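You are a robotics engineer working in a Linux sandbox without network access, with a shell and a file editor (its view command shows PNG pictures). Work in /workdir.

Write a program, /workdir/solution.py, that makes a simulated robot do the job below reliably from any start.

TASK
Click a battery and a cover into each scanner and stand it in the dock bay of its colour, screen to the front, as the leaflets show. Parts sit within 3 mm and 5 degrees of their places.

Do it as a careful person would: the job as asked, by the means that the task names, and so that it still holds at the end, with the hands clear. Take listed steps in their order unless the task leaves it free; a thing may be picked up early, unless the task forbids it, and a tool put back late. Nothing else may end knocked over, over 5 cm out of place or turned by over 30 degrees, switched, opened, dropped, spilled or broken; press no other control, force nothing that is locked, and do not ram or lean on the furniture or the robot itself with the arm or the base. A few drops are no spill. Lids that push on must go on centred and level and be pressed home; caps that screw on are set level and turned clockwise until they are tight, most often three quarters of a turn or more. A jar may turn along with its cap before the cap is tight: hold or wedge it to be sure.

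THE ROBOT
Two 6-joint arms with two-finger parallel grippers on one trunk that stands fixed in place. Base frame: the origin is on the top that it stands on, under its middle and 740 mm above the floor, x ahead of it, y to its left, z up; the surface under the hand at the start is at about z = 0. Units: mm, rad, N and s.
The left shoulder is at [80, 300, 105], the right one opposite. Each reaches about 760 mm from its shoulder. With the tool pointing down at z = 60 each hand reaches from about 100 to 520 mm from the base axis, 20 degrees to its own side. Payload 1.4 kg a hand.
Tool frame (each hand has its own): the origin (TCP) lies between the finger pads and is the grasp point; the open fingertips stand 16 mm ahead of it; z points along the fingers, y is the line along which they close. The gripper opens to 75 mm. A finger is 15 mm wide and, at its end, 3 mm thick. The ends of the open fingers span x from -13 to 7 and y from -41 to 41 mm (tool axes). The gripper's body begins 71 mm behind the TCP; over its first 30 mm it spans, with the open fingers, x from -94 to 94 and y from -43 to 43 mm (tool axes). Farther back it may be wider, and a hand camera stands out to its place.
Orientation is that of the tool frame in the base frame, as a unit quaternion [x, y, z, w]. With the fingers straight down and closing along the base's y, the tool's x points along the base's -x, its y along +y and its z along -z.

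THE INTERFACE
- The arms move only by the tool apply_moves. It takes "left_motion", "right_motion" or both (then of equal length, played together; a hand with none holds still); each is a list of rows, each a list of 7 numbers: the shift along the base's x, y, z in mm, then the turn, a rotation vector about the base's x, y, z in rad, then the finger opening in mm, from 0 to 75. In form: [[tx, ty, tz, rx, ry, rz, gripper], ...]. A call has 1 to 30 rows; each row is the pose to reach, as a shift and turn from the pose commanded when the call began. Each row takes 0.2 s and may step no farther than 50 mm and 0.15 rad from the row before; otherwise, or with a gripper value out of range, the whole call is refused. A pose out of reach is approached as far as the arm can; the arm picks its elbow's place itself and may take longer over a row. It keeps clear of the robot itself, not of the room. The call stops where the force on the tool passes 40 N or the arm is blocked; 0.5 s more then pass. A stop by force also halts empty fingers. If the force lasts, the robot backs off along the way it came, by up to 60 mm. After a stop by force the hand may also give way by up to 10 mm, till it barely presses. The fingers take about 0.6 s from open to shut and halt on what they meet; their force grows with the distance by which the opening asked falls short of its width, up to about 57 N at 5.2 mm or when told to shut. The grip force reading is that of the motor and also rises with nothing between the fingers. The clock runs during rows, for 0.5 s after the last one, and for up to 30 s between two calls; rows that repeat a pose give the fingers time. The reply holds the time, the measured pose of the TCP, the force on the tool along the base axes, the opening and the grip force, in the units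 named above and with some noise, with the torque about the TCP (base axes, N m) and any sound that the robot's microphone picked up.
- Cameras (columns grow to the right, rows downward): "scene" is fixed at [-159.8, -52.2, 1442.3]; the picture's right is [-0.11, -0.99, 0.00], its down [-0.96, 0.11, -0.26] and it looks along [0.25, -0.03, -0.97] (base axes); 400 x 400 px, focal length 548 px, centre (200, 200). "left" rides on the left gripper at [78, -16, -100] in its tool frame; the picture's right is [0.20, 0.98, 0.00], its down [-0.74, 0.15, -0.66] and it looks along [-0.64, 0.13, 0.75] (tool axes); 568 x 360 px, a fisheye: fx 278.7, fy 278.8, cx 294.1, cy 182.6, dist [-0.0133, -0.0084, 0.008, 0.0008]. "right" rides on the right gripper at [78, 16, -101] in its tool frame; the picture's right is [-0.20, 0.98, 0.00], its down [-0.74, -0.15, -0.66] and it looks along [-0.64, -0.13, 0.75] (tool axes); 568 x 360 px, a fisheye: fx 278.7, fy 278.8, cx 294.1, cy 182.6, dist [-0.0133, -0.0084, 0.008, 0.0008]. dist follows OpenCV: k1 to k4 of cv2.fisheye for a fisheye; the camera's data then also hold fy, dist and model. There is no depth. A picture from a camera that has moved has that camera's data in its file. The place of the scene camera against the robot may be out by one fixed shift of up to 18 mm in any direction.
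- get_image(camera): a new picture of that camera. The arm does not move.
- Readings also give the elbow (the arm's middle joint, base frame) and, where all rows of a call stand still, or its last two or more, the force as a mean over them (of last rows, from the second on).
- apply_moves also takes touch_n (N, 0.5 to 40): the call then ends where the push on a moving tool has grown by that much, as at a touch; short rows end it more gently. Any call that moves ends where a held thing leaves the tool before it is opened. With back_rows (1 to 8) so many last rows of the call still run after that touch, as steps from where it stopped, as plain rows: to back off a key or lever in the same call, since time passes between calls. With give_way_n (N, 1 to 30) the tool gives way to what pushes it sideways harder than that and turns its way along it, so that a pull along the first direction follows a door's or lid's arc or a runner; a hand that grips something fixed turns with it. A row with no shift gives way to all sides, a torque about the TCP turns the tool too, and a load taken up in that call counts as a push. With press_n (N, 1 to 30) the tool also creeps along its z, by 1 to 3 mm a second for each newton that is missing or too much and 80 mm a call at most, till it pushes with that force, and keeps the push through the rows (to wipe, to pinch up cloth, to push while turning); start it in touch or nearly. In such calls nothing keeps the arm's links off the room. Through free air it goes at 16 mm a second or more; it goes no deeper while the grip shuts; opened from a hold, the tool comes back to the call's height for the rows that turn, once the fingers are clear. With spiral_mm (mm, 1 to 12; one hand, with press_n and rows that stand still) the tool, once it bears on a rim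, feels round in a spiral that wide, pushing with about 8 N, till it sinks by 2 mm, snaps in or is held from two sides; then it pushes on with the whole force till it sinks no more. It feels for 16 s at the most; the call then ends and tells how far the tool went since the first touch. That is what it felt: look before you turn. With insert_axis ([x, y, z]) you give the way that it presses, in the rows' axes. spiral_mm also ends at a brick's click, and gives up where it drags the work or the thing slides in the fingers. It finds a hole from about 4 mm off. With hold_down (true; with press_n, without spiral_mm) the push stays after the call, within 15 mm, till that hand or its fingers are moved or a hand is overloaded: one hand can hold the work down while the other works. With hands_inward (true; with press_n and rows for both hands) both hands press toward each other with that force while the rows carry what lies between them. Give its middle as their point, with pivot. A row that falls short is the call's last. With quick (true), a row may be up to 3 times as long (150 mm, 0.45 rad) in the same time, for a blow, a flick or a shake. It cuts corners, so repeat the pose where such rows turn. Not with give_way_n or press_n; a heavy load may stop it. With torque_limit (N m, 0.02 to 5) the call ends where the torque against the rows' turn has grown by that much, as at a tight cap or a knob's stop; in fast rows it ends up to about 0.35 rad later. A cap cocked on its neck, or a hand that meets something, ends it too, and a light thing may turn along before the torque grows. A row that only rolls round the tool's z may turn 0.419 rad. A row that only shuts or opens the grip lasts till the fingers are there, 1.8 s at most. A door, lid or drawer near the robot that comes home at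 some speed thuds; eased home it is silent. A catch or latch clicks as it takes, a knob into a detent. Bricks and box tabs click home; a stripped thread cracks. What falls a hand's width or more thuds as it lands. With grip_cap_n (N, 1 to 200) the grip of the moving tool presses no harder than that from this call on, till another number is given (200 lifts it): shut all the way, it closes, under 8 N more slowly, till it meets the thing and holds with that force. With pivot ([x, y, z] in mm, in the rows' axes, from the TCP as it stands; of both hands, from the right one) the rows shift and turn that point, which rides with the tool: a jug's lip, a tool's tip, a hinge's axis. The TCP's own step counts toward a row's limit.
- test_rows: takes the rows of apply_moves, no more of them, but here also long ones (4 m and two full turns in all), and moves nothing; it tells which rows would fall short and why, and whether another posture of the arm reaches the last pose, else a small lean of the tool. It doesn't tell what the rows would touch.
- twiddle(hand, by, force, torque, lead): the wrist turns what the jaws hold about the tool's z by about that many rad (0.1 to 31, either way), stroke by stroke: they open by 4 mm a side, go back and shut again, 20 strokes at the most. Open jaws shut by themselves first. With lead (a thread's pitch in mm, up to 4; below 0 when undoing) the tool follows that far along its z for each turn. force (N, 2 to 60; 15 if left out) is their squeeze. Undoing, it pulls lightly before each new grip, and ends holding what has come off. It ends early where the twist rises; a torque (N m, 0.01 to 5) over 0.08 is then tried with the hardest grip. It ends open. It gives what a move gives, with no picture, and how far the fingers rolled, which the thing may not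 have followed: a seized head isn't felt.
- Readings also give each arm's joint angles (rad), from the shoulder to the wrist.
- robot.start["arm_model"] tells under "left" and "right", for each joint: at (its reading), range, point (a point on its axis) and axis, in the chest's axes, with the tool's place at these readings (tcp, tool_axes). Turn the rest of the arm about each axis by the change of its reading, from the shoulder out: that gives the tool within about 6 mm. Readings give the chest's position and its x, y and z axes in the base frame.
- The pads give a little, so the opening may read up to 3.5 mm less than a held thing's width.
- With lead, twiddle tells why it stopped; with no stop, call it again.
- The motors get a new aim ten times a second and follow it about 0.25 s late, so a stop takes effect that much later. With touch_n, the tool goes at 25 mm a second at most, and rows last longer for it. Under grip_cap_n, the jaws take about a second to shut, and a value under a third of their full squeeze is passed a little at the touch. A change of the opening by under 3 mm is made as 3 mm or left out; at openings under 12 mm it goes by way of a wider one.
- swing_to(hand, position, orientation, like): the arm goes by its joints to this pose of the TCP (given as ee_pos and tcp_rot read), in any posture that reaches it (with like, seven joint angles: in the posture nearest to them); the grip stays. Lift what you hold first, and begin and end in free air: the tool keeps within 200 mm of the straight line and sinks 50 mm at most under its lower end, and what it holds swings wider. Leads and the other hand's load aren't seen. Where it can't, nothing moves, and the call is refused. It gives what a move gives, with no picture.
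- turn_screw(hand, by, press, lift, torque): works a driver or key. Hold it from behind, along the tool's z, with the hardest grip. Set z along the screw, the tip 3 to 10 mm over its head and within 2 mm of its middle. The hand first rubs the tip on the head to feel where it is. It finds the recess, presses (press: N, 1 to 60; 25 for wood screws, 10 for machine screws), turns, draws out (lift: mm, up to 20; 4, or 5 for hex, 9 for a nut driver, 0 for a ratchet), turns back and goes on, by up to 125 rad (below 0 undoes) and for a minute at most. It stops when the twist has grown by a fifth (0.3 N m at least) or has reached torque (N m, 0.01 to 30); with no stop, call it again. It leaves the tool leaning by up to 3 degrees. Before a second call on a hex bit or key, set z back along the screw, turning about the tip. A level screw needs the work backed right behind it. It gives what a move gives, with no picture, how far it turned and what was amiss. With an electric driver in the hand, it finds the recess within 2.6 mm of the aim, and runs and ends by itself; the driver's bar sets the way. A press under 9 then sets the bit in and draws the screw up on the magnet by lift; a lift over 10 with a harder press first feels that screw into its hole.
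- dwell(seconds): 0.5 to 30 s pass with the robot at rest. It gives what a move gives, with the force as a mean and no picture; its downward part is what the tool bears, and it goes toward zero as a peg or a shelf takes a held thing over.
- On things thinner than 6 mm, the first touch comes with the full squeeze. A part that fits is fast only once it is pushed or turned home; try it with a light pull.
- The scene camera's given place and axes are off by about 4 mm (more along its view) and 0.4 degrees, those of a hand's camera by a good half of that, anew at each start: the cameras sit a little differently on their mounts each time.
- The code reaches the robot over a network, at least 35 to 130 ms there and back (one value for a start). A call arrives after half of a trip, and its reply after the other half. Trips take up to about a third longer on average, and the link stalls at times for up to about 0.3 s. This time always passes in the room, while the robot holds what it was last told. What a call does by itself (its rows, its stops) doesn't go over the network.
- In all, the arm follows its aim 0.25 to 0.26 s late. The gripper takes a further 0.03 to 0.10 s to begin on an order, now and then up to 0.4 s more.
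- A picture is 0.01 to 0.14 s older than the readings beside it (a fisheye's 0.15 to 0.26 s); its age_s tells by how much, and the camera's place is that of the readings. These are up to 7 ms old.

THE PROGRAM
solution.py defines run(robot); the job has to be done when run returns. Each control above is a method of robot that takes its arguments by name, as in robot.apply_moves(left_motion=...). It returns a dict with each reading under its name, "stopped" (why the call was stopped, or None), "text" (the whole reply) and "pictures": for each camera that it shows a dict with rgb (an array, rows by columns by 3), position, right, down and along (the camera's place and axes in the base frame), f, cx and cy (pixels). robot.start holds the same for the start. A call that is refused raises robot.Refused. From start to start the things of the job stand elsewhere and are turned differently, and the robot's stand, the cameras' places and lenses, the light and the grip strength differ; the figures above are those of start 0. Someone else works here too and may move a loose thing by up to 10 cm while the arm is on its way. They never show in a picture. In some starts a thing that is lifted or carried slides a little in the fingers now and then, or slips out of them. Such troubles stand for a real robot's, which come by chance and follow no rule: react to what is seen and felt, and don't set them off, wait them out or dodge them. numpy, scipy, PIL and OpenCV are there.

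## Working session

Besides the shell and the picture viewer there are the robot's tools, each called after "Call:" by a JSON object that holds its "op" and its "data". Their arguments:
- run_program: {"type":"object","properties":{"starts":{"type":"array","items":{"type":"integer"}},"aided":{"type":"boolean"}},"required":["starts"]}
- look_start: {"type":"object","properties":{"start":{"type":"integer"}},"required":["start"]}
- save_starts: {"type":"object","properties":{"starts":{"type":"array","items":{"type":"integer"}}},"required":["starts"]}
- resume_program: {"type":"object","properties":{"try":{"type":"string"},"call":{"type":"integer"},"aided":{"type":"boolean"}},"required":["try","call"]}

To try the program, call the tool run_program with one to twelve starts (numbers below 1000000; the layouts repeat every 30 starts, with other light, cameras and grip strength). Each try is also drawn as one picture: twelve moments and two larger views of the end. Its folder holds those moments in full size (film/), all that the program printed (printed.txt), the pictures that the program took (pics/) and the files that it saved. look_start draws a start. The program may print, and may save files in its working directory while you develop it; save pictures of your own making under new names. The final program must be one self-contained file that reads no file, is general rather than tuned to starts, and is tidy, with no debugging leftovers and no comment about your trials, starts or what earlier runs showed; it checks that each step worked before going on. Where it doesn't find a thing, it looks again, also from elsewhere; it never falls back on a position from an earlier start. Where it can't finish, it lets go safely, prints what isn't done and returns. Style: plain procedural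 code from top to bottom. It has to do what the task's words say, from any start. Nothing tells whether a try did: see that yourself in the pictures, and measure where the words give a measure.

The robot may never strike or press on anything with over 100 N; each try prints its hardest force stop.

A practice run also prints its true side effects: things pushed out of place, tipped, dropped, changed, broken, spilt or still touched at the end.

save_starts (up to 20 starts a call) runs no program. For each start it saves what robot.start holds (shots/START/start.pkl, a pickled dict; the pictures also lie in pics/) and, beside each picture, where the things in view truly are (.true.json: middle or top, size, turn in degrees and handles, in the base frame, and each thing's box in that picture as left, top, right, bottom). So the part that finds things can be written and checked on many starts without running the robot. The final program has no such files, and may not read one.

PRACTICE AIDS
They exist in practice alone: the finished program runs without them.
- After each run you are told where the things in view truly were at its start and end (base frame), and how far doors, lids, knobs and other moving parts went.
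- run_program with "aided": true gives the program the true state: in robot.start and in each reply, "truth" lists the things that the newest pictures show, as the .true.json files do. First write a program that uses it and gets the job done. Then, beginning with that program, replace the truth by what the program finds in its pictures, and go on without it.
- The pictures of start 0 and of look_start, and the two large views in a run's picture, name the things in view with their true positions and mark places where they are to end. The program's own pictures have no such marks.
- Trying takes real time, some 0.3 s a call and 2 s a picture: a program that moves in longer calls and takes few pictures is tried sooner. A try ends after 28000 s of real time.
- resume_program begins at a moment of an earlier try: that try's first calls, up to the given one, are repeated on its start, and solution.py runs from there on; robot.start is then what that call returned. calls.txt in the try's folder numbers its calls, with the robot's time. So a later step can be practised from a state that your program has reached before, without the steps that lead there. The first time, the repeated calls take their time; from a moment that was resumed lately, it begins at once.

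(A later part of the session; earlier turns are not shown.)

```bash
cd /workdir; cat src/40_look.py
```

```text
# ---------------------------------------------------------------- keeping track

def slot_of(thing):
    return 30 + 3 * thing["slot"] + np.arange(3)


def loosen(thing, place, angle, afresh=False):
    """Makes a thing's place and turn on the table less certain."""
    rows = slot_of(thing)
    if afresh:
        world["spread"][rows] = world["spread"][:, rows] = 0
    world["spread"][rows, rows] += np.square([place, place, angle])


def new_thing(kind, colour, pose):
    free = min(set(range(SLOTS)) - {thing["slot"] for thing in things})
    thing = {"kind": kind, "colour": colour, "pose": pose, "hand": None, "slot": free, "seen": None, "lost": False,
             "askew": False, "failures": 0}
    loosen(thing, 40, 0.5, afresh=True)
    return thing


def lay_flat(thing, pose, place=40, angle=0.5):
    """Notes that a thing lies flat on the table at about this pose."""
    thing.update(pose=flat(*pose[:2, 3], yaw_of(pose)), askew=False)
    loosen(thing, place, angle, afresh=True)


def forget(thing):
    things[:] = [other for other in things if other is not thing]


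def lose(thing):
    """Notes that a thing is not where it was, or not in the fingers any more."""
    if thing["hand"]:
        arms[thing["hand"]]["held"] = thing["hand"] = None
    lay_flat(thing, thing["pose"])
    if thing["kind"] in SEAT:
        forget(thing)
    thing["lost"], world["last seen"] = True, thing["pose"]


def prediction(hand, thing):
    """A thing's pose in a camera's frame, how that depends on all that is estimated, and its covariance."""
    pose, links = thing["pose"], np.zeros((6, len(world["spread"])))
    own_axes = np.kron(np.eye(2), pose[:3, :3].T)
    for name, sign in ((hand, -1), (thing["hand"], 1)):
        if name:
            rates = jacobian(name, true_joints(name), pose[:3, 3])
            links[:, arms[name]["first"]:][:, :15] += sign * own_axes @ np.c_[rates, rates, np.eye(6, 3)]
    noise = np.diag(np.square([0.1, 0.1, 0.15, 0.002, 0.002, 0.001]))
    if thing["hand"]:
        noise = noise + grip_spread(thing["grip"], 1.0, 0.02)
    else:
        links[:, slot_of(thing)] = own_axes[:, [0, 1, 5]]
        noise = noise + thing["askew"] * np.diag(np.square([4, 4, 4, 0.12, 0.12, 0.05]))
    return inverse(eye_pose(hand)) @ pose, links, links @ world["spread"] @ links.T + noise


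def correct(change):
    for hand in HANDS:
        arms[hand]["bias"] += change[arms[hand]["first"]:][:15]
    for thing in things:
        x, y, yaw = change[slot_of(thing)]
        thing["pose"] = frame(turn([0, 0, yaw]) @ thing["pose"][:3, :3], thing["pose"][:3, 3] + [x, y, 0])
    for thing in things:
        if thing["hand"]:
            thing["pose"] = tool_pose(thing["hand"]) @ thing["grip"]
        elif thing.get("docked"):
            thing["pose"] = bay_pose(thing["colour"])


def try_fit(picture, thing, guess=None, others=None):
    expected, links, spread = prediction(picture["hand"], thing)
    found = fit(picture, shape_of(thing), expected, spread, others or surroundings(picture, thing), guess)
    miss = untwist(inverse(expected) @ found["pose"])
    return dict(found, miss=miss, links=links, spread=spread, surprise=miss @ np.linalg.solve(spread, miss))


def convincing(found, share=0.35, quality=0.6):
    return found["quality"] > quality and found["share"] > share and found["surprise"] < 45


def take_in(thing, found):
    """Kalman update of the joints' offsets and of all places with one fit. A thing that lies askew is taken as seen."""
    if thing["askew"] and not thing["hand"]:
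        thing["pose"] = thing["pose"] @ twist(found["miss"])
    else:
        prior = np.linalg.inv(found["spread"])
        gain = world["spread"] @ found["links"].T @ prior
        world["spread"] -= gain @ (found["spread"] - np.linalg.inv(prior + found["information"])) @ gain.T
        correct(gain @ found["miss"])
    thing.update(seen=world["looks"], lost=False)


# ---------------------------------------------------------------- finding things

def top_view(picture, height, grain):
    """Tones, less the table's, of a level plane as seen from above: x, y, the tones and where they are known."""
    eye = eye_pose(picture["hand"])
    x, y = np.meshgrid(np.arange(-20, 540, grain), eye[1, 3] + np.arange(-400, 400, grain), indexing="ij")
    points = np.stack([x, y, np.full(x.shape, height)], -1)
    seen = apply(inverse(eye), points)
    known = in_picture(picture, seen, 1) & (np.linalg.norm(seen, axis=-1) < 2.3 * (eye[2, 3] - height))
    for place, pieces in blinds(picture):
        for piece in pieces:
            known[known] = entry(piece, inverse(place)[:3, 3], seen[known] @ place[:3, :3]) > 1
    tone = sample(picture["tones"], project(picture, seen))
    plain = tone[known & (x > 100) & (x < 440) & (y < wall_y())]
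    if len(plain) < 200:
        return x, y, tone, known & False
    middle = np.median(plain, 0)
    plain = plain[(plain[:, 0] >= middle[0]) & (np.linalg.norm(plain[:, 1:] - middle[1:], axis=1) < 0.5)]
    return x, y, tone - (np.median(plain, 0) if len(plain) else middle), known


def blinds(picture):
    """What the picture's own hand, and what it holds, hide."""
    arm = arms[picture["hand"]]
    found = [(inverse(arm["mount"]), hand_shape(round(arm["gap"], 1), "blind")[:7])]
    return found + ([(inverse(arm["mount"]) @ arm["held"]["grip"], shape_of(arm["held"]))] if arm["held"] else [])


def likeness(tone, stuff):
    """From 0 to 1, how much tones, less the table's, look like this stuff."""
    strength = np.hypot(tone[..., 1], tone[..., 2])
    if stuff == "black":
        return np.clip((-0.3 - tone[..., 0]) / 0.2, 0, 1) * np.clip((1.1 - strength) / 0.3, 0, 1)
    if stuff == "grey":
        return np.clip((tone[..., 2] - 0.1) / 0.15, 0, 1) * np.clip((1.0 - strength) / 0.2, 0, 1)
    hue = (tones(PAINT[stuff]) - tones(PAINT["table"]))[1:]
    return np.clip((3 * tone[..., 1:] @ hue / np.linalg.norm(hue) - 2 * strength - 0.4) / 0.3, 0, 1)


def templates(kind, colour, x, y):
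    """For points in a thing's own frame: each stuff, where it has to be, and where it must not be."""
    def within(across, along, middle=0.0):
        return (np.abs(x - middle) < across) & (np.abs(y) < along)

    if kind == "dock":
        return [(name, within(36, 16, bay_x(name)), within(56, 45, bay_x(name)) & ~within(42, 30, bay_x(name)))
                for name in COLOURS]
    across, along = np.divide(SIZE[kind][:2], 2)
    body, ring = within(across - 1, along - 1), within(across + 16, along + 16) & ~within(across + 4, along + 4)
    if kind == "scanner":
        return [(colour, body & ~within(25, 36), ring | within(16, 26))]
    return [("black" if kind == "cover" else "grey", body, ring)]


def candidates(view, kind, colour):
    """The best matches (x, y, yaw) of a thing's template in a top view."""
    x, y, tone, known = view
    grain = x[1, 0] - x[0, 0]
    size = int((190 if kind == "dock" else np.hypot(*SIZE[kind][:2]) / 2 + 18) / grain)
    dx, dy = np.meshgrid(*[np.arange(-size, size + 1) * grain] * 2, indexing="ij")
    maps = {stuff: (likeness(tone, stuff) * known).astype(np.float32) for stuff, _, _ in templates(kind, colour, dx, dy)}
    if sum(layer.sum() for layer in maps.values()) * grain ** 2 < 900:
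        return []
    yaws = np.radians(np.arange(-105, -74, 5) if kind == "dock" else np.arange(0, 180, 10))
    scores = []
    for yaw in yaws:
        parts = templates(kind, colour, dx * np.cos(yaw) + dy * np.sin(yaw), dy * np.cos(yaw) - dx * np.sin(yaw))
        scores.append(np.mean([cv2.filter2D(maps[stuff], -1, yes / yes.sum() - no / no.sum(), borderType=cv2.BORDER_CONSTANT)
                               for stuff, yes, no in parts], 0))
    best, turned, found = np.max(scores, 0), np.argmax(scores, 0), []
    while len(found) < (7 if kind in SEAT else 2) and best.max() > (0.2 if kind == "dock" else 0.4):
        at = np.unravel_index(best.argmax(), best.shape)
        found.append((x[at], y[at], yaws[turned[at]]))
        best[np.hypot(x - x[at], y - y[at]) < 40] = 0
    return found


def taken(pose):
    """Whether a place lies on the robot, or on something that this look has already found."""
    others = [thing for thing in things if thing["seen"] != world["looks"] and not thing.get("docked")]
    place = np.r_[pose[:2, 3], 8][None]
    return min(trunk_distance(place)[0], *(block_distance(place, *block)[0] for block in blocks(others))) < 8


def adopt(picture, kind, colour, seen):
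    """Fits a candidate, given in the camera's frame, either way round. Takes it in as a known thing or a new one."""
    pose = eye_pose(picture["hand"]) @ seen
    if taken(pose) or any(thing.get(kind) and not thing["hand"] and apart(thing["pose"], pose) < 45 for thing in things):
        return
    stale = [thing for thing in all_of(kind, colour) if not thing["hand"] and thing["seen"] != world["looks"]]
    known = min(stale, key=lambda thing: apart(thing["pose"], pose), default=None)
    fresh = new_thing(kind, colour, flat(*pose[:2, 3], yaw_of(pose)))
    fresh.update({part: known.get(part) for part in SEAT} if known else {})
    others = surroundings(picture, fresh, without=known)
    tries = [try_fit(picture, dict(fresh, pose=fresh["pose"] @ flat(0, 0, yaw)), others=others)
             for yaw in ((0, np.pi) if kind in ("scanner", "battery") else (0,))]
    best, *rivals = sorted(tries, key=lambda found: -found["quality"])
    if not convincing(best, 0.3 if kind == "dock" else 0.55) or best["quality"] < (0.85 if kind == "cover" else 0.68):
        return
    if any(best["quality"] < 0.08 + other["quality"] for other in rivals):
        return
    for yaw in () if known is None else (0, np.pi) if kind == "cover" else (0,):
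        guess = best["pose"] @ flat(0, 0, yaw)
        found = try_fit(picture, known, guess)
        if convincing(found, 0.3) and distance(found["pose"], guess) < 15:
            return take_in(known, found)
    pose = eye_pose(picture["hand"]) @ best["pose"]
    if known and (kind not in SEAT or apart(known["pose"], pose) < 35):
        fresh = known
    else:
        things.append(fresh)
    lay_flat(fresh, pose)
    take_in(fresh, try_fit(picture, fresh, best["pose"]))


@lru_cache(None)
def skin(kind, colour, battery, cover):
    """Points all over a thing, from its middle; their outward directions; and whether each is coloured, black or grey."""
    half, pieces, rows = np.divide(SIZE[kind], 2), shape(kind, colour, battery, cover), []
    for axis, sign in product(range(3), (1, -1)):
        out = sign * np.eye(3)[axis]
        grid = [[0] if k == axis else np.linspace(2 - half[k], half[k] - 2, int(half[k] / 3.5) + 1) for k in range(3)]
        rays = np.array(list(product(*grid))) - 9000 * out
        runs = np.array([entry(piece, 9000 * out + [0, 0, half[2]], rays) for piece in pieces])
        for ray, run, piece in zip(rays, runs.min(0), runs.argmin(0)):
            if run < np.inf:
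                rows.append(np.r_[9000 * out + run * ray, out, {colour: 0, "black": 1}.get(pieces[piece]["stuff"], 2)])
    rows = np.array(rows)
    return rows[:, :3], rows[:, 3:6], rows[:, 6].astype(int)


def news(picture, thing):
    """Top views that are positive where a thing's colour, black or grey shows and nothing known accounts for it."""
    x, y, tone, known = top_view(picture, 15, 3.0)
    eye, cells = eye_pose(picture["hand"])[:3, 3], np.stack([x, y, 15 + 0 * x], -1)
    known &= (leaflet_distance(cells) > -40) & (y < wall_y()) & (np.hypot(x, y) > 60)
    layers = []
    for stuffs in ([thing["colour"] or "red"], ["black"], ["grey", "shade"]):
        hidden = np.zeros(x.shape, np.uint8)
        for other in things:
            back = inverse(other["pose"])
            for piece in shape_of(other) if other is not thing and not other["lost"] else ():
                if piece["stuff"] in stuffs:
                    hidden[known] |= entry(piece, apply(back, [eye])[0], (cells[known] - eye) @ back[:3, :3].T) < np.inf
        like = likeness(tone, stuffs[0]) * (1 - likeness(tone + [0.25, 0, 0], "black") * (stuffs[0] == "grey"))
        hidden = cv2.dilate(hidden, np.ones((3, 3))) > 0
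        layers.append(cv2.blur(np.where(hidden, np.minimum(like - 0.5, 0), like - 0.5) * known, (2, 2)))
    return cells, np.array(layers)


def rough_poses(picture, thing):
    """Poses at any slant in which a thing best covers what is new in a picture, by random search."""
    cells, layers = news(picture, thing)
    points, normals, stuff = skin(thing["kind"], thing["colour"], thing.get("battery"), thing.get("cover"))
    eye, chance, scanner = eye_pose(picture["hand"])[:3, 3], np.random.default_rng(0), thing["kind"] == "scanner"
    seeds = cells[cv2.blur(layers[list(SIZE).index(thing["kind"]) * 2 % 3], (5, 5)) > 0.3]
    seeds = seeds[np.linalg.norm(seeds[:, :2] - world["last seen"][:2, 3], axis=1) < (600 if scanner else 220)]
    if len(seeds) < 12:
        return []

    def rate(tries):
        rotation = Rotation.from_euler("ZXY", tries[:, 3:]).as_matrix()
        middle = np.c_[tries[:, :2], np.abs(tries[:, 2]) - (rotation[:, 2] @ points.T).min(1)]
        rays = points @ np.swapaxes(rotation, 1, 2) + (middle - eye)[:, None]
        area = np.maximum(0, -np.einsum("npi,npi->np", rays, normals @ np.swapaxes(rotation, 1, 2))) / -rays[..., 2] ** 3
        at = ((eye[:2] - cells[0, 0, :2] + rays[..., :2] * (15 - eye[2]) / rays[..., 2:]) / 3 + 0.5).astype(int)
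        at = np.clip(at, 0, np.subtract(cells.shape[:2], 1))
        return (area * layers[stuff, at[..., 0], at[..., 1]]).sum(1), frame(rotation, middle) @ shift(z=-SIZE[thing["kind"]][2] / 2)

    tries = chance.normal(0, [25 if scanner else 8] * 2 + [8, 9, 0.2, 0.2], (2500, 6))
    tries[:, :2] += chance.choice(seeds, 2500)[:, :2]
    tries[:, 5] += chance.choice([0, 0, 2, 2, 1, 3] if scanner else [0, 0, 0, 0, 1, 3], 2500) * np.pi / 2
    tries = tries[np.argsort(-rate(tries)[0])[:24]]
    for size in (1, 1, 0.7, 0.7, 0.5, 0.5, 0.3, 0.3, 0.2, 0.2):
        steps = chance.normal(0, size * np.array([7, 7, 5, 0.15, 0.15, 0.2]), (30, 24, 6)) * np.arange(30).clip(0, 1)[:, None, None]
        scores = rate((tries + steps).reshape(-1, 6))[0].reshape(30, 24)
        tries = tries + steps[scores.argmax(0), np.arange(24)]
    scores, poses = rate(tries)
    found = []
    for pose in poses[np.argsort(-scores)][:(scores > 0).sum()]:
        found += [pose] * all(distance(pose, other) > 8 for other in found)
    return found[:6]


def could_lie(thing, pose, eye):
    """Whether a pose is near the table and in nothing else, and shows the camera enough of a small part."""
    balls, height = load_balls(thing["kind"]), SIZE[thing["kind"]][2]
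    middle = apply(pose, [[0, 0, height / 2]])
    facing = abs(pose[:3, 2] @ (middle[0] - eye)) / np.linalg.norm(middle - eye)
    outside = min(block_distance(middle + [0, 0, height / 2], *block)[0] for block in blocks([thing]))
    lowest = (apply(pose, balls[:, :3])[:, 2] - balls[:, 3]).min()
    return -6 < lowest < 45 and outside > -2 and (facing > 0.5 or thing["kind"] == "scanner")


def adopt_askew(picture, thing):
    """Looks for a thing that has fallen and lies on something, on its side or on its back."""
    kind, eye, fits = thing["kind"], eye_pose(picture["hand"]), []
    for pose, yaw in product(rough_poses(picture, thing), (0,) if kind == "cover" else (0, np.pi)):
        others = surroundings(picture, dict(thing, pose=pose), without=thing)
        found = fit(picture, shape_of(thing), inverse(eye) @ pose @ flat(0, 0, yaw), np.diag(np.square([8, 8, 8, 0.2, 0.2, 0.2])),
                    others, reaches=(12, 8, 5, 3, 2))
        if found["share"] > 0.6 and could_lie(thing, eye @ found["pose"], eye[:3, 3]):
            fits.append((found["quality"], eye @ found["pose"]))
    quality, pose = max(fits, key=lambda found: found[0], default=(0, None))
    rival = max((score for score, other in fits if other[:3, 1] @ pose[:3, 1] < 0 and kind != "cover"), default=0)
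    if quality < max(rival + 0.06, 0.85 if kind == "cover" else 0.72):
        return
    for other in things if kind in SEAT else ():
        if other["kind"] == kind and apart(other["pose"], pose) < 15:
            return
        if other["kind"] == "scanner" and not other["hand"] and not other["lost"]:
            off = inverse(seat_of(other["pose"], kind)) @ pose
            if np.linalg.norm(off[:3, 3]) < (15 if other.get(kind) else 2.5) and off[2, 2] > 0.98:
                other[kind] = other.get(kind) or "loose"
                return
    if kind in SEAT:
        things.append(thing)
    loosen(thing, 1, 0.01, afresh=True)
    thing.update(pose=pose, askew=True, lost=False, seen=world["looks"])


def recheck(picture, thing):
    """Fits a known thing where it is expected. Returns the fit, or None where that is no use."""
    expected, _, spread = prediction(picture["hand"], thing)
    reach = 190 if thing["kind"] == "dock" else SIZE[thing["kind"]][1] / 2
    ends = apply(expected, np.array([[0, 0, 0], [1, 0, 0], [-1, 0, 0], [0, 1, 0], [0, -1, 0]]) * reach)
    if np.trace(spread[:3, :3]) > 150 or not (in_picture(picture, ends) & (np.linalg.norm(ends, axis=1) < 420)).any():
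        return None
    found = try_fit(picture, thing)
    if convincing(found):
        take_in(thing, found)
    return found


def check_bay(picture, scanner):
    """Whether a picture shows a scanner at the bottom of its bay. If so, notes that, and whether it leans."""
    standing = dict(scanner, pose=bay_pose(scanner["colour"]), slot=find("dock")["slot"], askew=False)
    expected, _, spread = prediction(picture["hand"], standing)
    spread += np.diag(np.square([2, 2, 2, 0.05, 0.05, 0.05]))
    found = fit(picture, shape_of(scanner), expected, spread, surroundings(picture, standing, without=scanner))
    off = inverse(expected) @ found["pose"]
    if found["quality"] < 0.55 or found["share"] < 0.25 or np.abs(apply(off, [FOOT])[0] - FOOT).max() > 6:
        return False
    scanner.update(docked=True, lost=False, askew=False, pose=standing["pose"], lean=untwist(off)[3])
    return True


def sits_in_seat(picture, scanner, kind, within):
    """Whether a picture shows a battery or cover within so many mm of its seat."""
    part = dict(scanner, kind=kind, colour=None, pose=seat_of(scanner["pose"], kind))
    expected, _, spread = prediction(picture["hand"], part)
    spread += np.diag(np.square([1.5, 1.5, 2, 0.05, 0.05, 0.03]))
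    others = surroundings(picture, part, without=scanner) + [(expected @ shift(z=-SEAT[kind]), shape("scanner", scanner["colour"]))]
    found = fit(picture, shape_of(part), expected, spread, others)
    return found["quality"] > 0.6 and distance(expected, found["pose"]) < within


def grip_spread(grip, slid, rolled):
    """Covariance, in a held part's frame, of a grip that may have slid and rolled between the pads."""
    causes = np.kron(np.eye(2), grip[:3, :3].T)
    causes[:3, 3:] = grip[:3, :3].T @ np.cross(np.eye(3), grip[:3, 3] - [0, 0, 10]).T
    causes = causes * [slid, 0.3, slid, 0.004 + rolled / 10, rolled, 0.004 + rolled / 10]
    return causes @ causes.T


def fit_hold(picture):
    """Fits the held part's pose in the fingers, as it was taken or slid since. False where it is not seen there."""
    arm = arms[picture["hand"]]
    thing, to_eye, best = arm["held"], inverse(arm["mount"]), (0.55, None, False)
    if not thing:
        return True
    tries = [(thing["taken as"], 0.8, 0.015, 0)] + [(thing["grip"], 4, 0.12, roll) for roll in (0, 0.15, -0.15, 0.3, -0.3)]
    for grip, slid, rolled, roll in tries:
        spread = grip_spread(grip, slid, rolled)
        guess = to_eye @ shift(z=10) @ twist([0, 0, 0, 0, roll, 0]) @ shift(z=-10) @ thing["grip"]
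        found = fit(picture, shape_of(thing), to_eye @ grip, spread, surroundings(picture, thing), guess, (14, 8, 4, 2))
        miss, score = untwist(inverse(to_eye @ grip) @ found["pose"]), found["quality"] + 0.1 * (slid < 1)
        if score > best[0] and miss @ np.linalg.solve(spread, miss) < 30:
            best = score, arm["mount"] @ found["pose"], slid > 1
        if best[0] > (0.85 if slid > 1 else 1):
            break
    _, grip, slid = best
    thing["unseen"] = thing["unseen"] + 1 if grip is None else 0
    if grip is not None:
        thing.update({"grip": grip, "pose": tool_pose(picture["hand"]) @ grip, "taken as": grip if slid else thing["taken as"]})
    return grip is not None


def check_hold(picture):
    if not fit_hold(picture):
        raise Trouble("the %s is not seen in the fingers" % arms[picture["hand"]]["held"]["kind"])


def glance(picture, target):
    """Fits a target where it is expected. Returns whether it is there."""
    if target["kind"] != "dock" and not target["hand"]:
        loosen(target, 0.6, 0.006)
    found = try_fit(picture, target)
    if convincing(found, 0.08, 0.45 if target["kind"] == "dock" else 0.6):
        take_in(target, found)
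    return target["seen"] == world["looks"]


def look_at(hand, target):
    """Takes a picture of a target. Looks again, and all round, where it is not there."""
    for _ in range(2):
        picture = take_picture(hand)
        check_hold(picture)
        if glance(picture, target):
            return
        ask("dwell", seconds=0.5)
    if not target["hand"]:
        survey(picture)
    if target["seen"] != world["looks"]:
        if not target["hand"] and target["kind"] != "dock":
            lose(target)
        raise Trouble("the %s is not where it was" % target["kind"])


def look_around(hand):
    picture = take_picture(hand)
    if arms[hand]["held"]:
        check_hold(picture)
    elif arms[hand]["gap"] > 40:
        fit_mount(picture)
    survey(picture)


def survey(picture):
    """Checks all known things in a picture, and finds new or moved ones."""
    hand = picture["hand"]
    for kind, colour in [("scanner", colour) for colour in COLOURS] + [("dock", None), ("cover", None), ("battery", None)]:
        known = all_of(kind, colour)
        fits = [None if thing["hand"] or thing.get("docked") else recheck(picture, thing) for thing in known]
        if kind == "scanner" and known and known[0]["lost"] and known[0].get("cover"):
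            check_bay(picture, known[0])
        settled = any(thing["hand"] or thing.get("docked") or thing["seen"] == world["looks"] for thing in known)
        if kind in SEAT or not settled:
            to_eye = inverse(eye_pose(hand))
            view = top_view(picture, {"scanner": 12, "dock": 30, "cover": 7, "battery": 12}[kind], 3.0)
            for x, y, yaw in candidates(view, kind, colour):
                adopt(picture, kind, colour, to_eye @ flat(x, y, yaw))
        for thing, found in zip(known, fits):
            gone = found and found["share"] > 0.8 and found["quality"] < 0.4 or not thing["askew"] and taken(thing["pose"])
            if kind in SEAT and gone and not thing["hand"] and thing["seen"] != world["looks"]:
                lose(thing)
    for thing in [thing for thing in things if thing["lost"]]:
        adopt_askew(picture, thing)
    for kind in SEAT:
        if missing(kind) and world["last seen"] is not None:
            adopt_askew(picture, new_thing(kind, None, world["last seen"]))


def missing(*kinds):
    """How many things of the job, or of some kinds, are not known or are not where they were."""
    there = [thing["kind"] for thing in things if not thing["lost"]] + [kind for thing in things for kind in SEAT if thing.get(kind)]
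    return sum(max(0, (1 if kind == "dock" else len(COLOURS)) - there.count(kind)) for kind in kinds or (*SIZE, "dock"))
```

```bash
cd /workdir; cat src/50_plan.py src/70_job.py
```

```text
# ---------------------------------------------------------------- choosing grips and places

def grip_for(kind, yaw, tilt, along=0.0):
    """A part's pose in the tool frame when the fingers take it from above, with their lowest corner at TIP_HEIGHT."""
    tool = pointing([0, 0, 0], yaw, tilt)
    tips = apply(tool, [(6.1, 0, 17), (-7.2, 0, 17)])
    pad = apply(tool, [(-1.5, 0, 12)])[0]
    return inverse(shift(-pad[0], along - pad[1], TIP_HEIGHT[kind] - tips[:, 2].min()) @ tool)


def front_grip(slant, along):
    """A scanner's pose in the tool frame when the fingers take it from the screen side, slanting toward its foot."""
    return inverse(frame(turn([slant, 0, 0]) @ turn([0, 0, -np.pi / 2]), [0, along, 9]) @ shift(z=-8))


def end_for_end(grip):
    """The turn, a half one or none, after which a scanner in this grip has its foot on the camera's side."""
    return flat(0, 0, np.pi * (grip[0, 1] > 0))


def slant_of(grip):
    """How far the fingers slant along a scanner that they hold from the screen side."""
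    return np.arctan2(-(grip @ end_for_end(grip))[2, 1], grip[2, 2])


@lru_cache(None)
def grips(kind):
    """Ways to take a part off the table, the best first. Some serve to fit it or pass it on, others only to move it."""
    width, length, _ = SIZE[kind]
    found = []
    for yaw in (90, -90, 0, 180) if kind == "battery" else (90, -90):
        across = width if yaw % 180 else length
        for tilt in (0, 12, -12, 24, -24, 35, -35):
            for along in {"scanner": (-12, -30, 12), "cover": (0, 20, -20), "battery": (0, -14)[:1 + bool(yaw % 180)]}[kind]:
                for spare in (18, 11):
                    cost = abs(tilt) / 12 + abs(along) / 30 + (yaw % 180 == 0) + 1.5 * (spare < 15) + 0.2 * (yaw < 0)
                    serves = yaw == 90 and along < 0 if kind == "scanner" else yaw % 180 != 0 and along == 0
                    found.append({"cost": cost, "grip": grip_for(kind, *np.radians([yaw, tilt]), along),
                                  "opening": across + spare, "width": across, "serves": serves and abs(tilt) <= 12})
    return sorted(found, key=lambda way: way["cost"])


def room_at(hand, tools, opening, skip=(), load=None):
    """For each tool pose, the room round the arm there and a little above it; negative where it is out of reach."""
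    tools = np.reshape(tools, (-1, 4, 4))
    room = np.full(len(tools), 99.0)
    for height in (0, 35):
        q = joints_for(hand, shift(z=height) @ tools)
        room[joint_room(hand, q) < (0.0 if height else 0.05)] = -99
        for some in np.array_split(np.flatnonzero(room > 0), len(room) // 300 + 1):
            if len(some):
                room[some] = np.minimum(room[some], clearance(hand, q[some], opening, load, skip, partner=False))
    return room


def risk_at(hand, tools, opening):
    """The cost of tool poses that are near a joint's stop, near the robot itself, or near where a step has failed."""
    q = joints_for(hand, tools)
    cost = 10 * np.maximum(0, 0.2 - joint_room(hand, q)) + np.maximum(0, 22 - own_room(hand, *arm_balls(hand, q, opening))) / 5
    for snag in world["snags"]:
        away = np.linalg.norm((tools - snag) * [21, 21, 21, 1], axis=(1, 2))
        cost += 3 * (away < 5) + (away < 50)
    return cost


@lru_cache(None)
def askew_grips(kind):
    """More ways to take a part, for one that does not lie flat or lies screen up."""
    found = [dict(way, cost=way["cost"] + 1, grip=way["grip"] @ shift(z=-4), serves=False) for way in grips(kind) if kind != "battery"]
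    for slant, along, yaw, spare in product((35, 24, 12, 0, -12) if kind == "scanner" else (), (30, 18, 42), (0, np.pi), (18, 11)):
        cost = abs(slant - 24) / 24 + abs(along - 30) / 20 + 1.5 * (spare < 15) + yaw / 4
        found.append({"cost": cost, "grip": front_grip(np.radians(slant), along) @ flat(0, 0, yaw), "opening": 56 + spare,
                      "width": 56, "serves": False})
    return grips(kind) + found


def picks(thing, hands=HANDS):
    """The hands and grips that can take a thing as it lies, with their cost, the best first."""
    found, known = [], askew_grips(thing["kind"]) if thing["askew"] else grips(thing["kind"])
    for hand, opening in product(hands if thing["failures"] < 4 else (), {way["opening"] for way in known}):
        ways = [way for way in known if way["opening"] == opening]
        tools = thing["pose"] @ inverse([way["grip"] for way in ways])
        room = room_at(hand, tools, opening, [thing])
        tips = apply(tools, list(product((6.1, -7.2), (-opening / 2, opening / 2), [17])))
        fine = np.flatnonzero((room > 2.5) & (tips[..., 2].min(1) > 1.5))
        if len(fine):
            costs = risk_at(hand, tools[fine], opening) + np.maximum(0, 8 - room[fine]) / 2
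            found += [(ways[k]["cost"] + cost, hand, ways[k]) for k, cost in zip(fine, costs)]
    return sorted(found, key=lambda pick: pick[0])


def best_reach(tools, thing):
    """The hand, and the one of these tool poses, with which a thing is best touched."""
    options = []
    for hand in HANDS:
        fine = np.flatnonzero(room_at(hand, tools, 45, [thing]) > 3)
        options += [(risk_at(hand, tools[[k]], 45)[0] + 0.2 * k, hand, k) for k in fine]
    if not options:
        raise Trouble("the %s is out of reach" % thing["kind"])
    return min(options)[1:]


def seat_of(scanner_pose, kind):
    return scanner_pose @ shift(z=SEAT[kind])


def seat_turn(hand, grip, scanner, kind):
    """The turn with which a part in this grip is best set on its seat (a cover goes either way round), or None."""
    yaws = np.array([0, np.pi] if kind == "cover" else [0])
    tools = np.array([seat_of(scanner["pose"], kind) @ flat(0, 0, yaw) @ inverse(grip) for yaw in yaws])
    fine = room_at(hand, tools, SIZE[kind][0] + 10, [scanner]) > 2.5
    if fine.any() and abs(grip[1, 0]) > 0.9 and grip[2, 2] < -0.93:
        return yaws[(joint_room(hand, joints_for(hand, tools)) + 9 * fine).argmax()]
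    return None


def held_at(grip):
    """How far from a part's middle, toward its head, the pads hold it."""
    return apply(inverse(grip), [PADS])[0, 1]


def docking_hand(colour):
    return "left" if bay_pose(colour)[1, 3] > 0 else "right"


def docks(hand, colour, grip, room=0.08):
    """Whether a hand reaches a scanner's bay with this grip on it."""
    tools = np.array([shift(z=height) @ bay_pose(colour) @ inverse(grip) for height in (0, 45)])
    return grip[0, 1] < 0 and slant_of(grip) > 0.5 and joint_room(hand, joints_for(hand, tools)).min() > room


def docking_grip(hand, colour, along):
    """The more the fingers slant, the better the camera sees the scanner's foot, and the shorter is the reach."""
    choices = [front_grip(slant, along) for slant in np.radians([65, 60, 55, 50, 45, 40])]
    return next((grip for grip in choices if docks(hand, colour, grip, 0.17)), choices[-1])


def table_spots(xs, ys, yaws):
    x, y, yaw = [part.ravel() for part in np.meshgrid(xs, ys, np.radians(yaws))]
    return frame(turn(np.outer(yaw, [0, 0, 1])), np.c_[x, y, 0 * x])


def room_on_table(thing, spots, skip=()):
    """For each spot, how far a thing that lay there would stay from everything else."""
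    balls = load_balls(thing["kind"])
    centres = apply(spots, balls[:, :3])
    gaps = [block_distance(centres, *block) for block in blocks([thing, *skip])]
    gaps += [np.linalg.norm(centres[..., :2], axis=-1) - 110, leaflet_distance(centres) - 30, wall_y() - 120 - centres[..., 1]]
    gaps += [np.linalg.norm(centres[..., :2] - foot_of(hand)[:2], axis=-1) - 130 for hand in HANDS]
    return (np.min(gaps, 0) - balls[:, 3]).min(1)


def plan_move(thing, spots, costs):
    """The hand, grip and spot that bring a thing to a cheap one of these spots, or else a good step toward it."""
    options = picks(thing)
    free = room_on_table(thing, spots)
    costs = np.where(free > 12, costs + np.maximum(0, 25 - free) / 8, np.inf)
    if not options or not np.isfinite(costs).any():
        raise Trouble("the %s cannot be taken, or has no place to go" % thing["kind"])
    goal = spots[costs.argmin()]
    for direct in (True, False):
        if not direct:
            spots = table_spots(range(170, 381, 30), range(-420, 421, 35), range(0, 360, 20))
            free = room_on_table(thing, spots)
            turned = np.abs(np.angle((spots[:, 0, 0] + 1j * spots[:, 1, 0]) / (goal[0, 0] + 1j * goal[1, 0])))
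            costs = np.where(free > 22, np.linalg.norm(spots[:, :2, 3] - goal[:2, 3], axis=1) / 50 + 2 * turned, np.inf)
        order = np.argsort(costs)[:min(np.isfinite(costs).sum(), 1200)]
        plans = []
        for cost, hand, way in options[:16]:
            tools = spots[order] @ inverse(way["grip"])
            near = np.flatnonzero(joint_room(hand, joints_for(hand, tools)) > 0.12)[:150]
            fine = near[room_at(hand, tools[near], way["opening"], [thing]) > 6] if len(near) else near
            if len(fine):
                total = cost + costs[order[fine]] + risk_at(hand, tools[fine], way["opening"])
                plans.append((total.min(), hand, way, spots[order[fine[total.argmin()]]]))
        if plans:
            return min(plans, key=lambda plan: plan[0])[1:]
    raise Trouble("there is no way to move the %s" % thing["kind"])


def handy(scanner, spots, skip):
    """For each spot, whether the hands could do all that is left to do with a scanner that lay there."""
    giver = OTHER[docking_hand(scanner["colour"])]
    fine = np.ones(len(spots), bool)
    for hand, kind in ((giver, "scanner"), ("left", "battery"), ("right", "cover")):
        if not scanner.get(kind) and fine.any():
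            seats = spots[fine] @ shift(z=SEAT.get(kind, 0))
            holds = [grip_for(kind, yaw, 0) for yaw in (np.pi / 2, -np.pi / 2)] if kind in SEAT else [grips(kind)[0]["grip"]]
            room = np.max([room_at(hand, seats @ inverse(grip), SIZE[kind][0] + 11, skip) for grip in holds], 0)
            fine[fine] = (room > 3) & (np.linalg.norm(seats[:, :3, 3] - foot_of(hand), axis=1) < 445)
    return fine


# ---------------------------------------------------------------- the job

def move(thing, spots, costs):
    """Brings a thing to a cheap one of these spots, or a step toward it."""
    hand, way, spot = plan_move(thing, spots, costs)
    pick_up(hand, thing, way)
    put_down(hand, spot)


def bring_to_middle(scanner):
    """Moves a scanner to where both hands can work at it, or first moves what lies in the way there."""
    loose = [thing for thing in things if thing["kind"] != "dock" and not thing.get("docked")]
    spots = table_spots(range(200, 321, 30), range(-80, 81, 20), range(-180, 180, 15))
    spots = spots[handy(scanner, spots, loose)]
    costs = np.hypot(spots[:, 0, 3] - 250, spots[:, 1, 3]) / 40 + np.abs(np.arctan2(spots[:, 0, 0], -spots[:, 1, 0]))
    others = [thing for thing in loose if thing is not scanner]
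    blocked = np.array([room_on_table(scanner, spots, [thing for thing in things if thing is not other]) < 16
                        for other in others]).reshape(-1, len(spots))
    if not blocked.any(0).all():
        return move(scanner, spots, np.where(blocked.any(0), np.inf, costs))
    best = (costs + 5 * blocked.sum(0)).argmin()
    blocker = others[blocked[:, best].argmax()]
    aside = table_spots(range(170, 351, 30), range(-420, 421, 30), np.degrees(yaw_of(blocker["pose"])) + np.arange(-45, 46, 15))
    balls = apply(aside, load_balls(blocker["kind"])[:, :3])
    clear = block_distance(balls, spots[best], np.array(SIZE["scanner"]) / 2).min(1) > 40
    move(blocker, aside[clear], np.linalg.norm(aside[clear, :2, 3] - blocker["pose"][:2, 3], axis=1) / 100)


def fetch(kind, scanner):
    """Takes up a battery or cover so that it can be fitted, or else lays one where it can be taken so."""
    if not all_of(kind) and not search(lambda: all_of(kind)):
        raise Trouble("no %s is to be seen" % kind)
    ways = [(hand, way) for hand in HANDS for way in grips(kind) if way["serves"] and seat_turn(hand, way["grip"], scanner, kind) is not None]
    options = [(cost, hand, way, part) for part in all_of(kind) for cost, hand, way in picks(part)]
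    if not options:
        raise Trouble("no %s can be reached" % kind)
    direct = [any(option[1] == hand and option[2] is way for hand, way in ways) for option in options]
    best = np.argmin([option[0] - 3 * straightaway for option, straightaway in zip(options, direct)])
    _, hand, way, part = options[best]
    if direct[best]:
        return pick_up(hand, part, way)
    side = 1 if kind == "battery" else -1
    spots = table_spots(range(200, 351, 30), side * np.arange(60, 421, 30), np.degrees(yaw_of(scanner["pose"])) + np.arange(-75, 76, 15))
    turned = np.abs(np.arccos(np.clip(spots[:, :2, 0] @ scanner["pose"][:2, 0], -1, 1)))
    move(part, spots, np.hypot(spots[:, 0, 3] - 300, spots[:, 1, 3] - side * 220) / 100 + turned)


def go_on_holding(hand, scanner, needs):
    """Brings what a hand holds to its place, or lays it aside where the grip is no good for that."""
    thing = arms[hand]["held"]
    if thing["kind"] == needs and seat_turn(hand, thing["grip"], scanner, needs) is not None:
        return fit_part(hand, thing, scanner)
    if thing is scanner and not needs:
        if from_front(scanner):
            return stand_in_dock(hand, scanner)
        along = held_at(scanner["grip"])
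        if hand != docking_hand(scanner["colour"]) and along < 10 and scanner["grip"][0, 1] < -0.9:
            return hand_over(hand, scanner, docking_grip(OTHER[hand], scanner["colour"], max(along + 46, 30)))
    lay_aside(hand)


def next_step(colour):
    """Does the next thing that the scanner of this colour needs."""
    if missing() > world["missed"]:
        search(lambda: missing() <= world["missed"], world["last seen"])
    world["missed"] = missing()
    for kind, name in (("dock", None), ("scanner", colour)):
        known = find(kind, name)
        if not search(lambda: find(kind, name) and not find(kind, name)["lost"], known and known["pose"]):
            raise Trouble("the %s is not to be seen" % kind)
    scanner = find("scanner", colour)
    if scanner.get("docked"):
        return
    needs = next((kind for kind in SEAT if scanner.get(kind) != "home"), None)
    for hand in HANDS:
        if arms[hand]["held"]:
            return go_on_holding(hand, scanner, needs)
    if scanner.get(needs):
        return press_home(scanner, needs)
    takes = [pick for pick in picks(scanner, hands=[OTHER[docking_hand(colour)]]) if pick[2]["serves"]]
    if not handy(scanner, scanner["pose"][None], [scanner])[0] or not (needs or takes):
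        bring_to_middle(scanner)
    elif needs:
        fetch(needs, scanner)
    else:
        pick_up(takes[0][1], scanner, takes[0][2])


def recover():
    """Frees the hands after a step has failed, and notes what has slipped from them."""
    for hand in sorted(HANDS, key=lambda hand: bool(arms[hand]["held"])):
        arm = arms[hand]
        relax(hand)
        command(hand, [arm["q"] + arm["play"]] * 2)
        if tool_pose(hand)[2, 3] < 50 or clearance(hand, true_joints(hand), arm["gap"], load_of(hand))[0] < 12:
            withdraw(hand, up=35) if arm["held"] else withdraw(hand, back=45)


def attempt(step, *arguments):
    """Runs a step. Where it fails, says why and frees the hands."""
    for action in (lambda: step(*arguments), recover, recover):
        try:
            return action()
        except Trouble as trouble:
            world["troubles"] += 1
            print("Trouble:", trouble)


def docked(colour):
    return any(scanner.get("docked") for scanner in all_of("scanner", colour))


def work():
    for colour in COLOURS:
        patience = world["troubles"] + 8
        for _ in range(45):
            if not docked(colour) and world["troubles"] < patience:
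                attempt(next_step, colour)
    for step in (lay_aside, lay_aside, lay_aside, park, park):
        for hand in HANDS:
            if bool(arms[hand]["held"]) == (step is lay_aside):
                attempt(step, hand)
    left = [colour for colour in COLOURS if not docked(colour)]
    print("Not done: the scanners " + ", ".join(left) if left else "All four scanners stand in their bays.")


def run(robot):
    world.update(robot=robot, lens=robot.start["pictures"], spread=np.zeros((30 + 3 * SLOTS,) * 2), looks=0, clicks=0, troubles=0)
    world.update({"snags": [], "missed": 0, "last seen": None})
    for hand in HANDS:
        set_up_arm(hand, robot.start)
    work()
```

```bash
cd /workdir; cat src/60_act.py
```

```text
# ---------------------------------------------------------------- searching

def park(hand):
    """Takes a hand out of the other's way. Returns whether it had to move."""
    home = pointing([255, SIDE[hand] * 315, 165], 0, 0.1)
    away = distance(tool_pose(hand), home) > 30
    if away:
        run_along(hand, plan_way(hand, home))
    return away


def clear_way(hand, goal, skip=()):
    """A path to a tool pose, or None. First parks the other hand where that is near or in the way."""
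    other = OTHER[hand]
    if apart(tool_pose(other), goal) < 300 or SIDE[other] * tool_pose(other)[1, 3] < 150 and SIDE[hand] * goal[1, 3] < 200:
        park(other)
    path = plan_way(hand, goal, skip)
    return plan_way(hand, goal, skip) if path is None and park(other) else path


def go_to(hand, goal, skip=()):
    run_along(hand, clear_way(hand, goal, skip))


def covered_by(hand, tools, cells):
    """For tool poses, which points on the table their camera shows well."""
    seen = apply(inverse(tools @ arms[hand]["mount"]), cells)
    column, row = np.moveaxis(project(world["lens"][hand], seen), -1, 0)
    return (seen[..., 2] > 0) & (np.abs(column - 290) < 205) & (row > 35) & (row < 140) & (np.linalg.norm(seen, axis=-1) < 400)


def search(done, near=None):
    """Looks from the places that show the most of the table not yet seen, till done() holds."""
    cells = table_spots(range(70, 471, 25), range(-600, 601, 25), [0])[:, :3, 3]
    unseen = np.ones(len(cells))
    if near is not None:
        unseen = 0.01 + np.exp(-0.5 * (np.linalg.norm(cells[:, :2] - near[:2, 3], axis=1) / 80) ** 2)
    spots = table_spots(range(180, 381, 50), range(-520, 521, 65), range(-140, 141, 35))
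    views = np.vstack([spots @ pointing([0, 0, height]) for height in (150, 120)])
    fresh = {hand: joint_room(hand, joints_for(hand, views)) > 0.07 for hand in HANDS}
    shown = {hand: covered_by(hand, views, cells) for hand in HANDS}
    for _ in range(24 if near is None else 10):
        if done():
            return True
        dock = find("dock")
        worth = unseen * (np.abs(cells[:, 1] - (dock["pose"][1, 3] if dock else 0)) < (470 if dock else 300))
        worth[cells[:, 0] > 380] *= 1 if dock else 3
        options = []
        for hand in HANDS:
            usable = np.flatnonzero(fresh[hand] & (SIDE[hand] * views[:, 1, 3] > -20))
            q = joints_for(hand, views[usable])
            clear = clearance(hand, q, 75, partner=False) > 15
            gains = shown[hand][usable] @ worth * clear / (1 + 0.12 * np.abs(q - true_joints(hand)).max(1))
            options += zip(gains, [hand] * len(gains), usable)
        _, hand, best = max(options)
        fresh[hand][best % len(spots)::len(spots)] = False
        if arms[hand]["opening"] < 75 and not arms[hand]["held"]:
            set_fingers(hand, 75)
        path = clear_way(hand, views[best])
        if path is not None:
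            run_along(hand, path)
            look_around(hand)
            unseen[shown[hand][best]] *= 0.15
    return done()


# ---------------------------------------------------------------- handling

def servo(hand, target, goal, within, tries=4, point=PADS, height=0.3):
    """Looks and corrects till the tool is within some mm of the pose that goal() gives. Height counts by that share."""
    matters = np.array([1, 1, height, 30, 30, 30])
    for _ in range(tries):
        look_at(hand, target)
        miss = np.linalg.norm(matters * miss_of(hand, goal(), point))
        if miss < within:
            return
        if miss > 25:
            raise Trouble("the %s has moved" % target["kind"])
        if miss > 5:
            checked(slide(hand, goal()))
        nudge(hand, goal(), 0.75 * within, point, matters)
    if np.linalg.norm(matters * miss_of(hand, goal(), point)) > 1.5 + within:
        raise Trouble("the %s hand does not get to its place" % hand)


def close_on(hand, thing, width):
    """Shuts the fingers and, if they hold the thing, ties it to the hand."""
    grip = inverse(tool_pose(hand)) @ thing["pose"]
    set_fingers(hand, 0)
    if abs(arms[hand]["gap"] - width + 1.5) > 4:
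        set_fingers(hand, min(75, width + 18))
        raise Trouble("the fingers missed the %s" % thing["kind"])
    across = max((sign * grip[:3, k] for k in (0, 1) for sign in (1, -1)), key=lambda axis: axis[1])
    grip = frame(turn(np.cross(across, [0, 1, 0])), [0, 0, 0]) @ grip
    grip = shift(y=-apply(grip, [[0, 0, 10]])[0, 1]) @ grip
    thing.update({"hand": hand, "grip": grip, "taken as": grip, "width": width, "unseen": 0})
    arms[hand]["held"] = thing


def let_go(hand, opening):
    thing = arms[hand]["held"]
    relax(hand)
    thing["hand"] = arms[hand]["held"] = None
    set_fingers(hand, opening)
    return thing


def withdraw(hand, up=0.0, back=0.0):
    """Lifts the tool and draws it back along its fingers by so many mm, as far as the arm can."""
    path = straight(hand, tool_pose(hand), shift(z=up) @ tool_pose(hand) @ shift(z=-back), step=5.0)
    path = path[np.minimum.accumulate(joint_room(hand, path)) > min(0.015, joint_room(hand, true_joints(hand)))]
    if len(path):
        checked(follow(hand, path, 14.0))


def pick_up(hand, thing, way):
    side = -np.sign(way["grip"][2, 2])
    over = SIZE[thing["kind"]][2] + 7 - TIP_HEIGHT[thing["kind"]]

    def above(height):
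        return thing["pose"] @ shift(z=side * height) @ inverse(way["grip"])

    world["snags"].append(above(0))
    thing["failures"] += 1
    go_to(hand, above(42))
    set_fingers(hand, way["opening"])
    look_around(hand)
    if not any(thing is other for other in things):
        raise Trouble("the %s is not where it was" % thing["kind"])
    servo(hand, thing, lambda: above(38), 3)
    if room_at(hand, above(0), way["opening"], [thing])[0] < 1 or not accepted(hand, straight(hand, above(35), above(-2))):
        raise Trouble("the %s cannot be taken as planned" % thing["kind"])
    if way["opening"] < way["width"] + 15 or thing["askew"]:
        checked(slide(hand, above(over + 3)))
        servo(hand, thing, lambda: above(over), 1.5, tries=3)
    checked(slide(hand, above(0)))
    servo(hand, thing, lambda: above(0), 1.5, tries=3, height=0.8 if thing["kind"] == "battery" else 0.55)
    close_on(hand, thing, way["width"])
    world["snags"].pop()
    thing.update(failures=0, askew=False)
    withdraw(hand, up=35)
    check_hold(take_picture(hand))


def put_down(hand, spot):
    thing = arms[hand]["held"]

    def above(height):
        return shift(z=height) @ spot @ inverse(thing["grip"])

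    world["snags"].append(above(0))
    go_to(hand, above(35), [thing])
    look_around(hand)
    if room_on_table(thing, spot[None])[0] < 3:
        raise Trouble("the place for the %s is no longer free" % thing["kind"])
    checked(slide(hand, above(8)))
    checked(slide(hand, above(-3), 4.0, free=False))
    if tool_pose(hand)[2, 3] > above(9)[2, 3]:
        raise Trouble("something lies under the %s" % thing["kind"])
    world["snags"].pop()
    let_go(hand, min(75, thing["width"] + 14))
    lay_flat(thing, thing["pose"], 2.5, 0.04)
    withdraw(hand, up=40)
    look_at(hand, thing)


def lay_aside(hand):
    """Lays what a hand holds on a free spot nearby."""
    thing = arms[hand]["held"]
    if thing["kind"] == "scanner" and from_front(thing):
        about = end_for_end(thing["grip"])
        hand_over(hand, thing, grip_for("scanner", np.pi / 2, 0, held_at(thing["grip"] @ about) - 44) @ about)
        hand = OTHER[hand]
    spots = table_spots(range(170, 381, 30), range(-420, 421, 30), range(0, 360, 20))
    spots = spots[(room_on_table(thing, spots) > 20) & (joint_room(hand, joints_for(hand, spots @ inverse(thing["grip"]))) > 0.15)]
    spots = spots[np.argsort([distance(spot, thing["pose"]) for spot in spots])[:200]]
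    spots = spots[room_at(hand, spots @ inverse(thing["grip"]), thing["width"] + 14) > 5]
    if not len(spots):
        raise Trouble("there is no room to lay the %s down" % thing["kind"])
    risk = risk_at(hand, spots @ inverse(thing["grip"]), thing["width"] + 14)
    put_down(hand, spots[(risk + np.arange(len(spots)) / 20).argmin()])


def press(hand, scanner, goal, limit, rim=np.inf):
    """Pushes down ever harder, up to a click or a force, while it steers toward the pose that goal() gives.

    Returns whether the tool was seen to be stuck on a rim of that height.
    """
    clicks, stuck = world["clicks"], False
    for _ in range(limit // 3):
        force = arms[hand]["force"][2]
        picture = take_picture(hand)
        if fit_hold(picture) and glance(picture, scanner):
            miss = miss_of(hand, goal(), PADS)
            aside, high = np.hypot(*miss[:2]), -miss[2]
            stuck = aside > 1.5 and high > rim - 1.5 or high > 0.6 * rim + 0.5
            if stuck and aside > 1.5 and force > 7:
                break
        if force > limit or push(hand, goal(), 4.0)["stopped"] or world["clicks"] > clicks:
            break
    relax(hand)
    return stuck and world["clicks"] == clicks


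def fit_part(hand, part, scanner):
    """Sets the held battery or cover on its seat and presses till it clicks."""
    kind = part["kind"]
    yaw = seat_turn(hand, part["grip"], scanner, kind)
    rim = {"battery": 9, "cover": 3}[kind]

    def above(height):
        return shift(z=height) @ seat_of(scanner["pose"], kind) @ flat(0, 0, yaw) @ inverse(part["grip"])

    go_to(hand, above(rim + 25))
    servo(hand, scanner, lambda: above(rim + 22), 3)
    for _ in range(4):
        checked(slide(hand, above(rim + 6)))
        servo(hand, scanner, lambda: above(rim + 4), 0.7, tries=5)
        clicks = world["clicks"]
        slide(hand, shift(z=above(rim - 5)[2, 3] - tool_pose(hand)[2, 3]) @ tool_pose(hand), 4.0, free=False)
        if world["clicks"] > clicks or not part["hand"] or not press(hand, scanner, lambda: above(0), PRESS, rim) or not part["hand"]:
            break
    else:
        raise Trouble("the %s does not go into its seat" % kind)
    scanner[kind] = "home" if world["clicks"] > clicks else "loose"
    if part["hand"]:
        forget(let_go(hand, part["width"] + 10))
    withdraw(hand, up=35)


def press_home(scanner, kind):
    """Presses with the fingertips on a battery or cover that lies in its seat but was not heard to click."""
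    def above(height, yaw):
        return scanner["pose"] @ pointing([0, 0, SEAT[kind] + SIZE[kind][2] + height], yaw) @ shift(*np.negative(TIPS))

    yaws = np.radians([90, -90, 0, 180])
    hand, best = best_reach(np.array([above(0, yaw) for yaw in yaws]), scanner)
    yaw = yaws[best]
    go_to(hand, above(35, yaw), [scanner])
    set_fingers(hand, 45)
    servo(hand, scanner, lambda: above(30, yaw), 3)
    if not sits_in_seat(take_picture(hand), scanner, kind, 7):
        scanner[kind], world["last seen"] = None, scanner["pose"]
        raise Trouble("the %s does not lie in its seat" % kind)
    set_fingers(hand, 0)
    checked(slide(hand, above(10, yaw)))
    servo(hand, scanner, lambda: above(9, yaw), 1.5)
    clicks = world["clicks"]
    checked(slide(hand, above(-4, yaw), 4.0, free=False))
    if world["clicks"] == clicks:
        press(hand, scanner, lambda: above(0, yaw), 33)
    withdraw(hand, up=35)
    set_fingers(hand, 75)
    look_at(hand, scanner)
    if world["clicks"] == clicks and not sits_in_seat(take_picture(hand), scanner, kind, 2):
        scanner[kind], world["last seen"] = None, scanner["pose"]
        raise Trouble("the %s does not click in" % kind)
    scanner[kind] = "home"


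def from_front(scanner):
    """Whether a held scanner is held from the screen side."""
    return scanner["grip"][2, 2] > 0


def hand_over(giver, scanner, grip):
    """Passes a scanner to the other hand, which takes it from the other side with this grip."""
    taker = OTHER[giver]
    behind, front = (taker, scanner["grip"]) if from_front(scanner) else (giver, grip)
    steeper = max(0.0, 0.7 - slant_of(front))
    shown = frame(turn([np.radians(60) + steeper / 2, 0, 0]), [0, 0, 135 + 80 * steeper]) @ end_for_end(front)

    def short(length):
        return scanner["pose"] @ inverse(grip) @ shift(z=-length)

    go_to(giver, flat(235, 0, np.pi * (behind == "left")) @ shown @ inverse(scanner["grip"]))
    check_hold(take_picture(giver))
    if abs(held_at(grip) - held_at(scanner["grip"])) < 37:
        raise Trouble("the scanner has slid in the fingers")
    set_fingers(taker, 75)
    run_along(taker, plan_way(taker, short(60)))
    servo(taker, scanner, lambda: short(50), 3)
    checked(slide(taker, short(0)))
    servo(taker, scanner, lambda: short(0), 1.5, tries=3)
    close_on(taker, scanner, scanner["width"])
    arms[giver]["held"] = None
    set_fingers(giver, 75)
    withdraw(giver, back=55)
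    check_hold(take_picture(taker))


def in_bay(scanner, height=0.0, back=0.0, lean=0.0):
    """A scanner's pose so high above its place in the dock and so far to the back, leaning back by an angle."""
    bent = shift(*FOOT) @ twist([0, 0, back, lean, 0, 0]) @ shift(*np.negative(FOOT))
    return shift(z=height) @ bay_pose(scanner["colour"]) @ bent


def stand_in_dock(hand, scanner):
    """Brings the held scanner's foot into the mouth of its bay, and stands it there."""
    dock, depth = find("dock"), BAY_TOP - BAY_FLOOR

    def above(height, back=0.0):
        return in_bay(scanner, height, back) @ inverse(scanner["grip"])

    go_to(hand, above(depth + 18, -50))
    look_at(hand, dock)
    checked(slide(hand, above(depth + 9)))
    servo(hand, dock, lambda: above(depth + 6), 1.3, point=apply(scanner["grip"], [FOOT])[0])
    stand_upright(hand, scanner, (depth - 8, 8, -3))


def stand_upright(hand, scanner, heights):
    """Lowers a scanner in its bay. It tips back at the least jolt, so the joints shed its weight before the fingers open."""
    arm = arms[hand]
    for height in heights:
        checked(slide(hand, in_bay(scanner, height, back=1) @ inverse(scanner["grip"]), 6.0, free=False))
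        look_at(hand, find("dock"))
        if scanner["pose"][2, 3] > in_bay(scanner, max(height, 0) + 6)[2, 3]:
            raise Trouble("the scanner does not go into its bay")
    for _ in range(2):
        if scanner["pose"][2, 3] > in_bay(scanner, 1.2)[2, 3]:
            push(hand, in_bay(scanner) @ inverse(scanner["grip"]), 2.0)
    eased = -jacobian(hand, true_joints(hand), scanner["pose"][:3, 3])[2] * WEIGHT / STIFFNESS
    command(hand, [arm["q"] + eased] * 3)
    arm["play"] = arm["play"] - eased
    if scanner["hand"]:
        let_go(hand, scanner["width"] + 11)
    withdraw(hand, back=60)
    if not check_bay(take_picture(hand), scanner):
        lose(scanner)
        raise Trouble("the scanner is not seen standing in its bay")


def straighten(scanner):
    """Takes hold of a scanner that leans in its bay, and stands it again."""
    hand, dock = docking_hand(scanner["colour"]), find("dock")
    grip = docking_grip(hand, scanner["colour"], 30)

    def short(length):
        return in_bay(scanner, lean=scanner["lean"]) @ inverse(grip) @ shift(z=-length)

    scanner["straightened"] = scanner.get("straightened", 0) + 1
    go_to(hand, short(60))
    set_fingers(hand, 72)
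    servo(hand, dock, lambda: short(45), 2.5)
    checked(slide(hand, short(0)))
    servo(hand, dock, lambda: short(0), 2, height=0.6)
    scanner.update(pose=in_bay(scanner, lean=scanner["lean"]))
    close_on(hand, scanner, SIZE["scanner"][0])
    scanner["docked"] = False
    check_hold(take_picture(hand))
    stand_upright(hand, scanner, (12, 4, -3))
```

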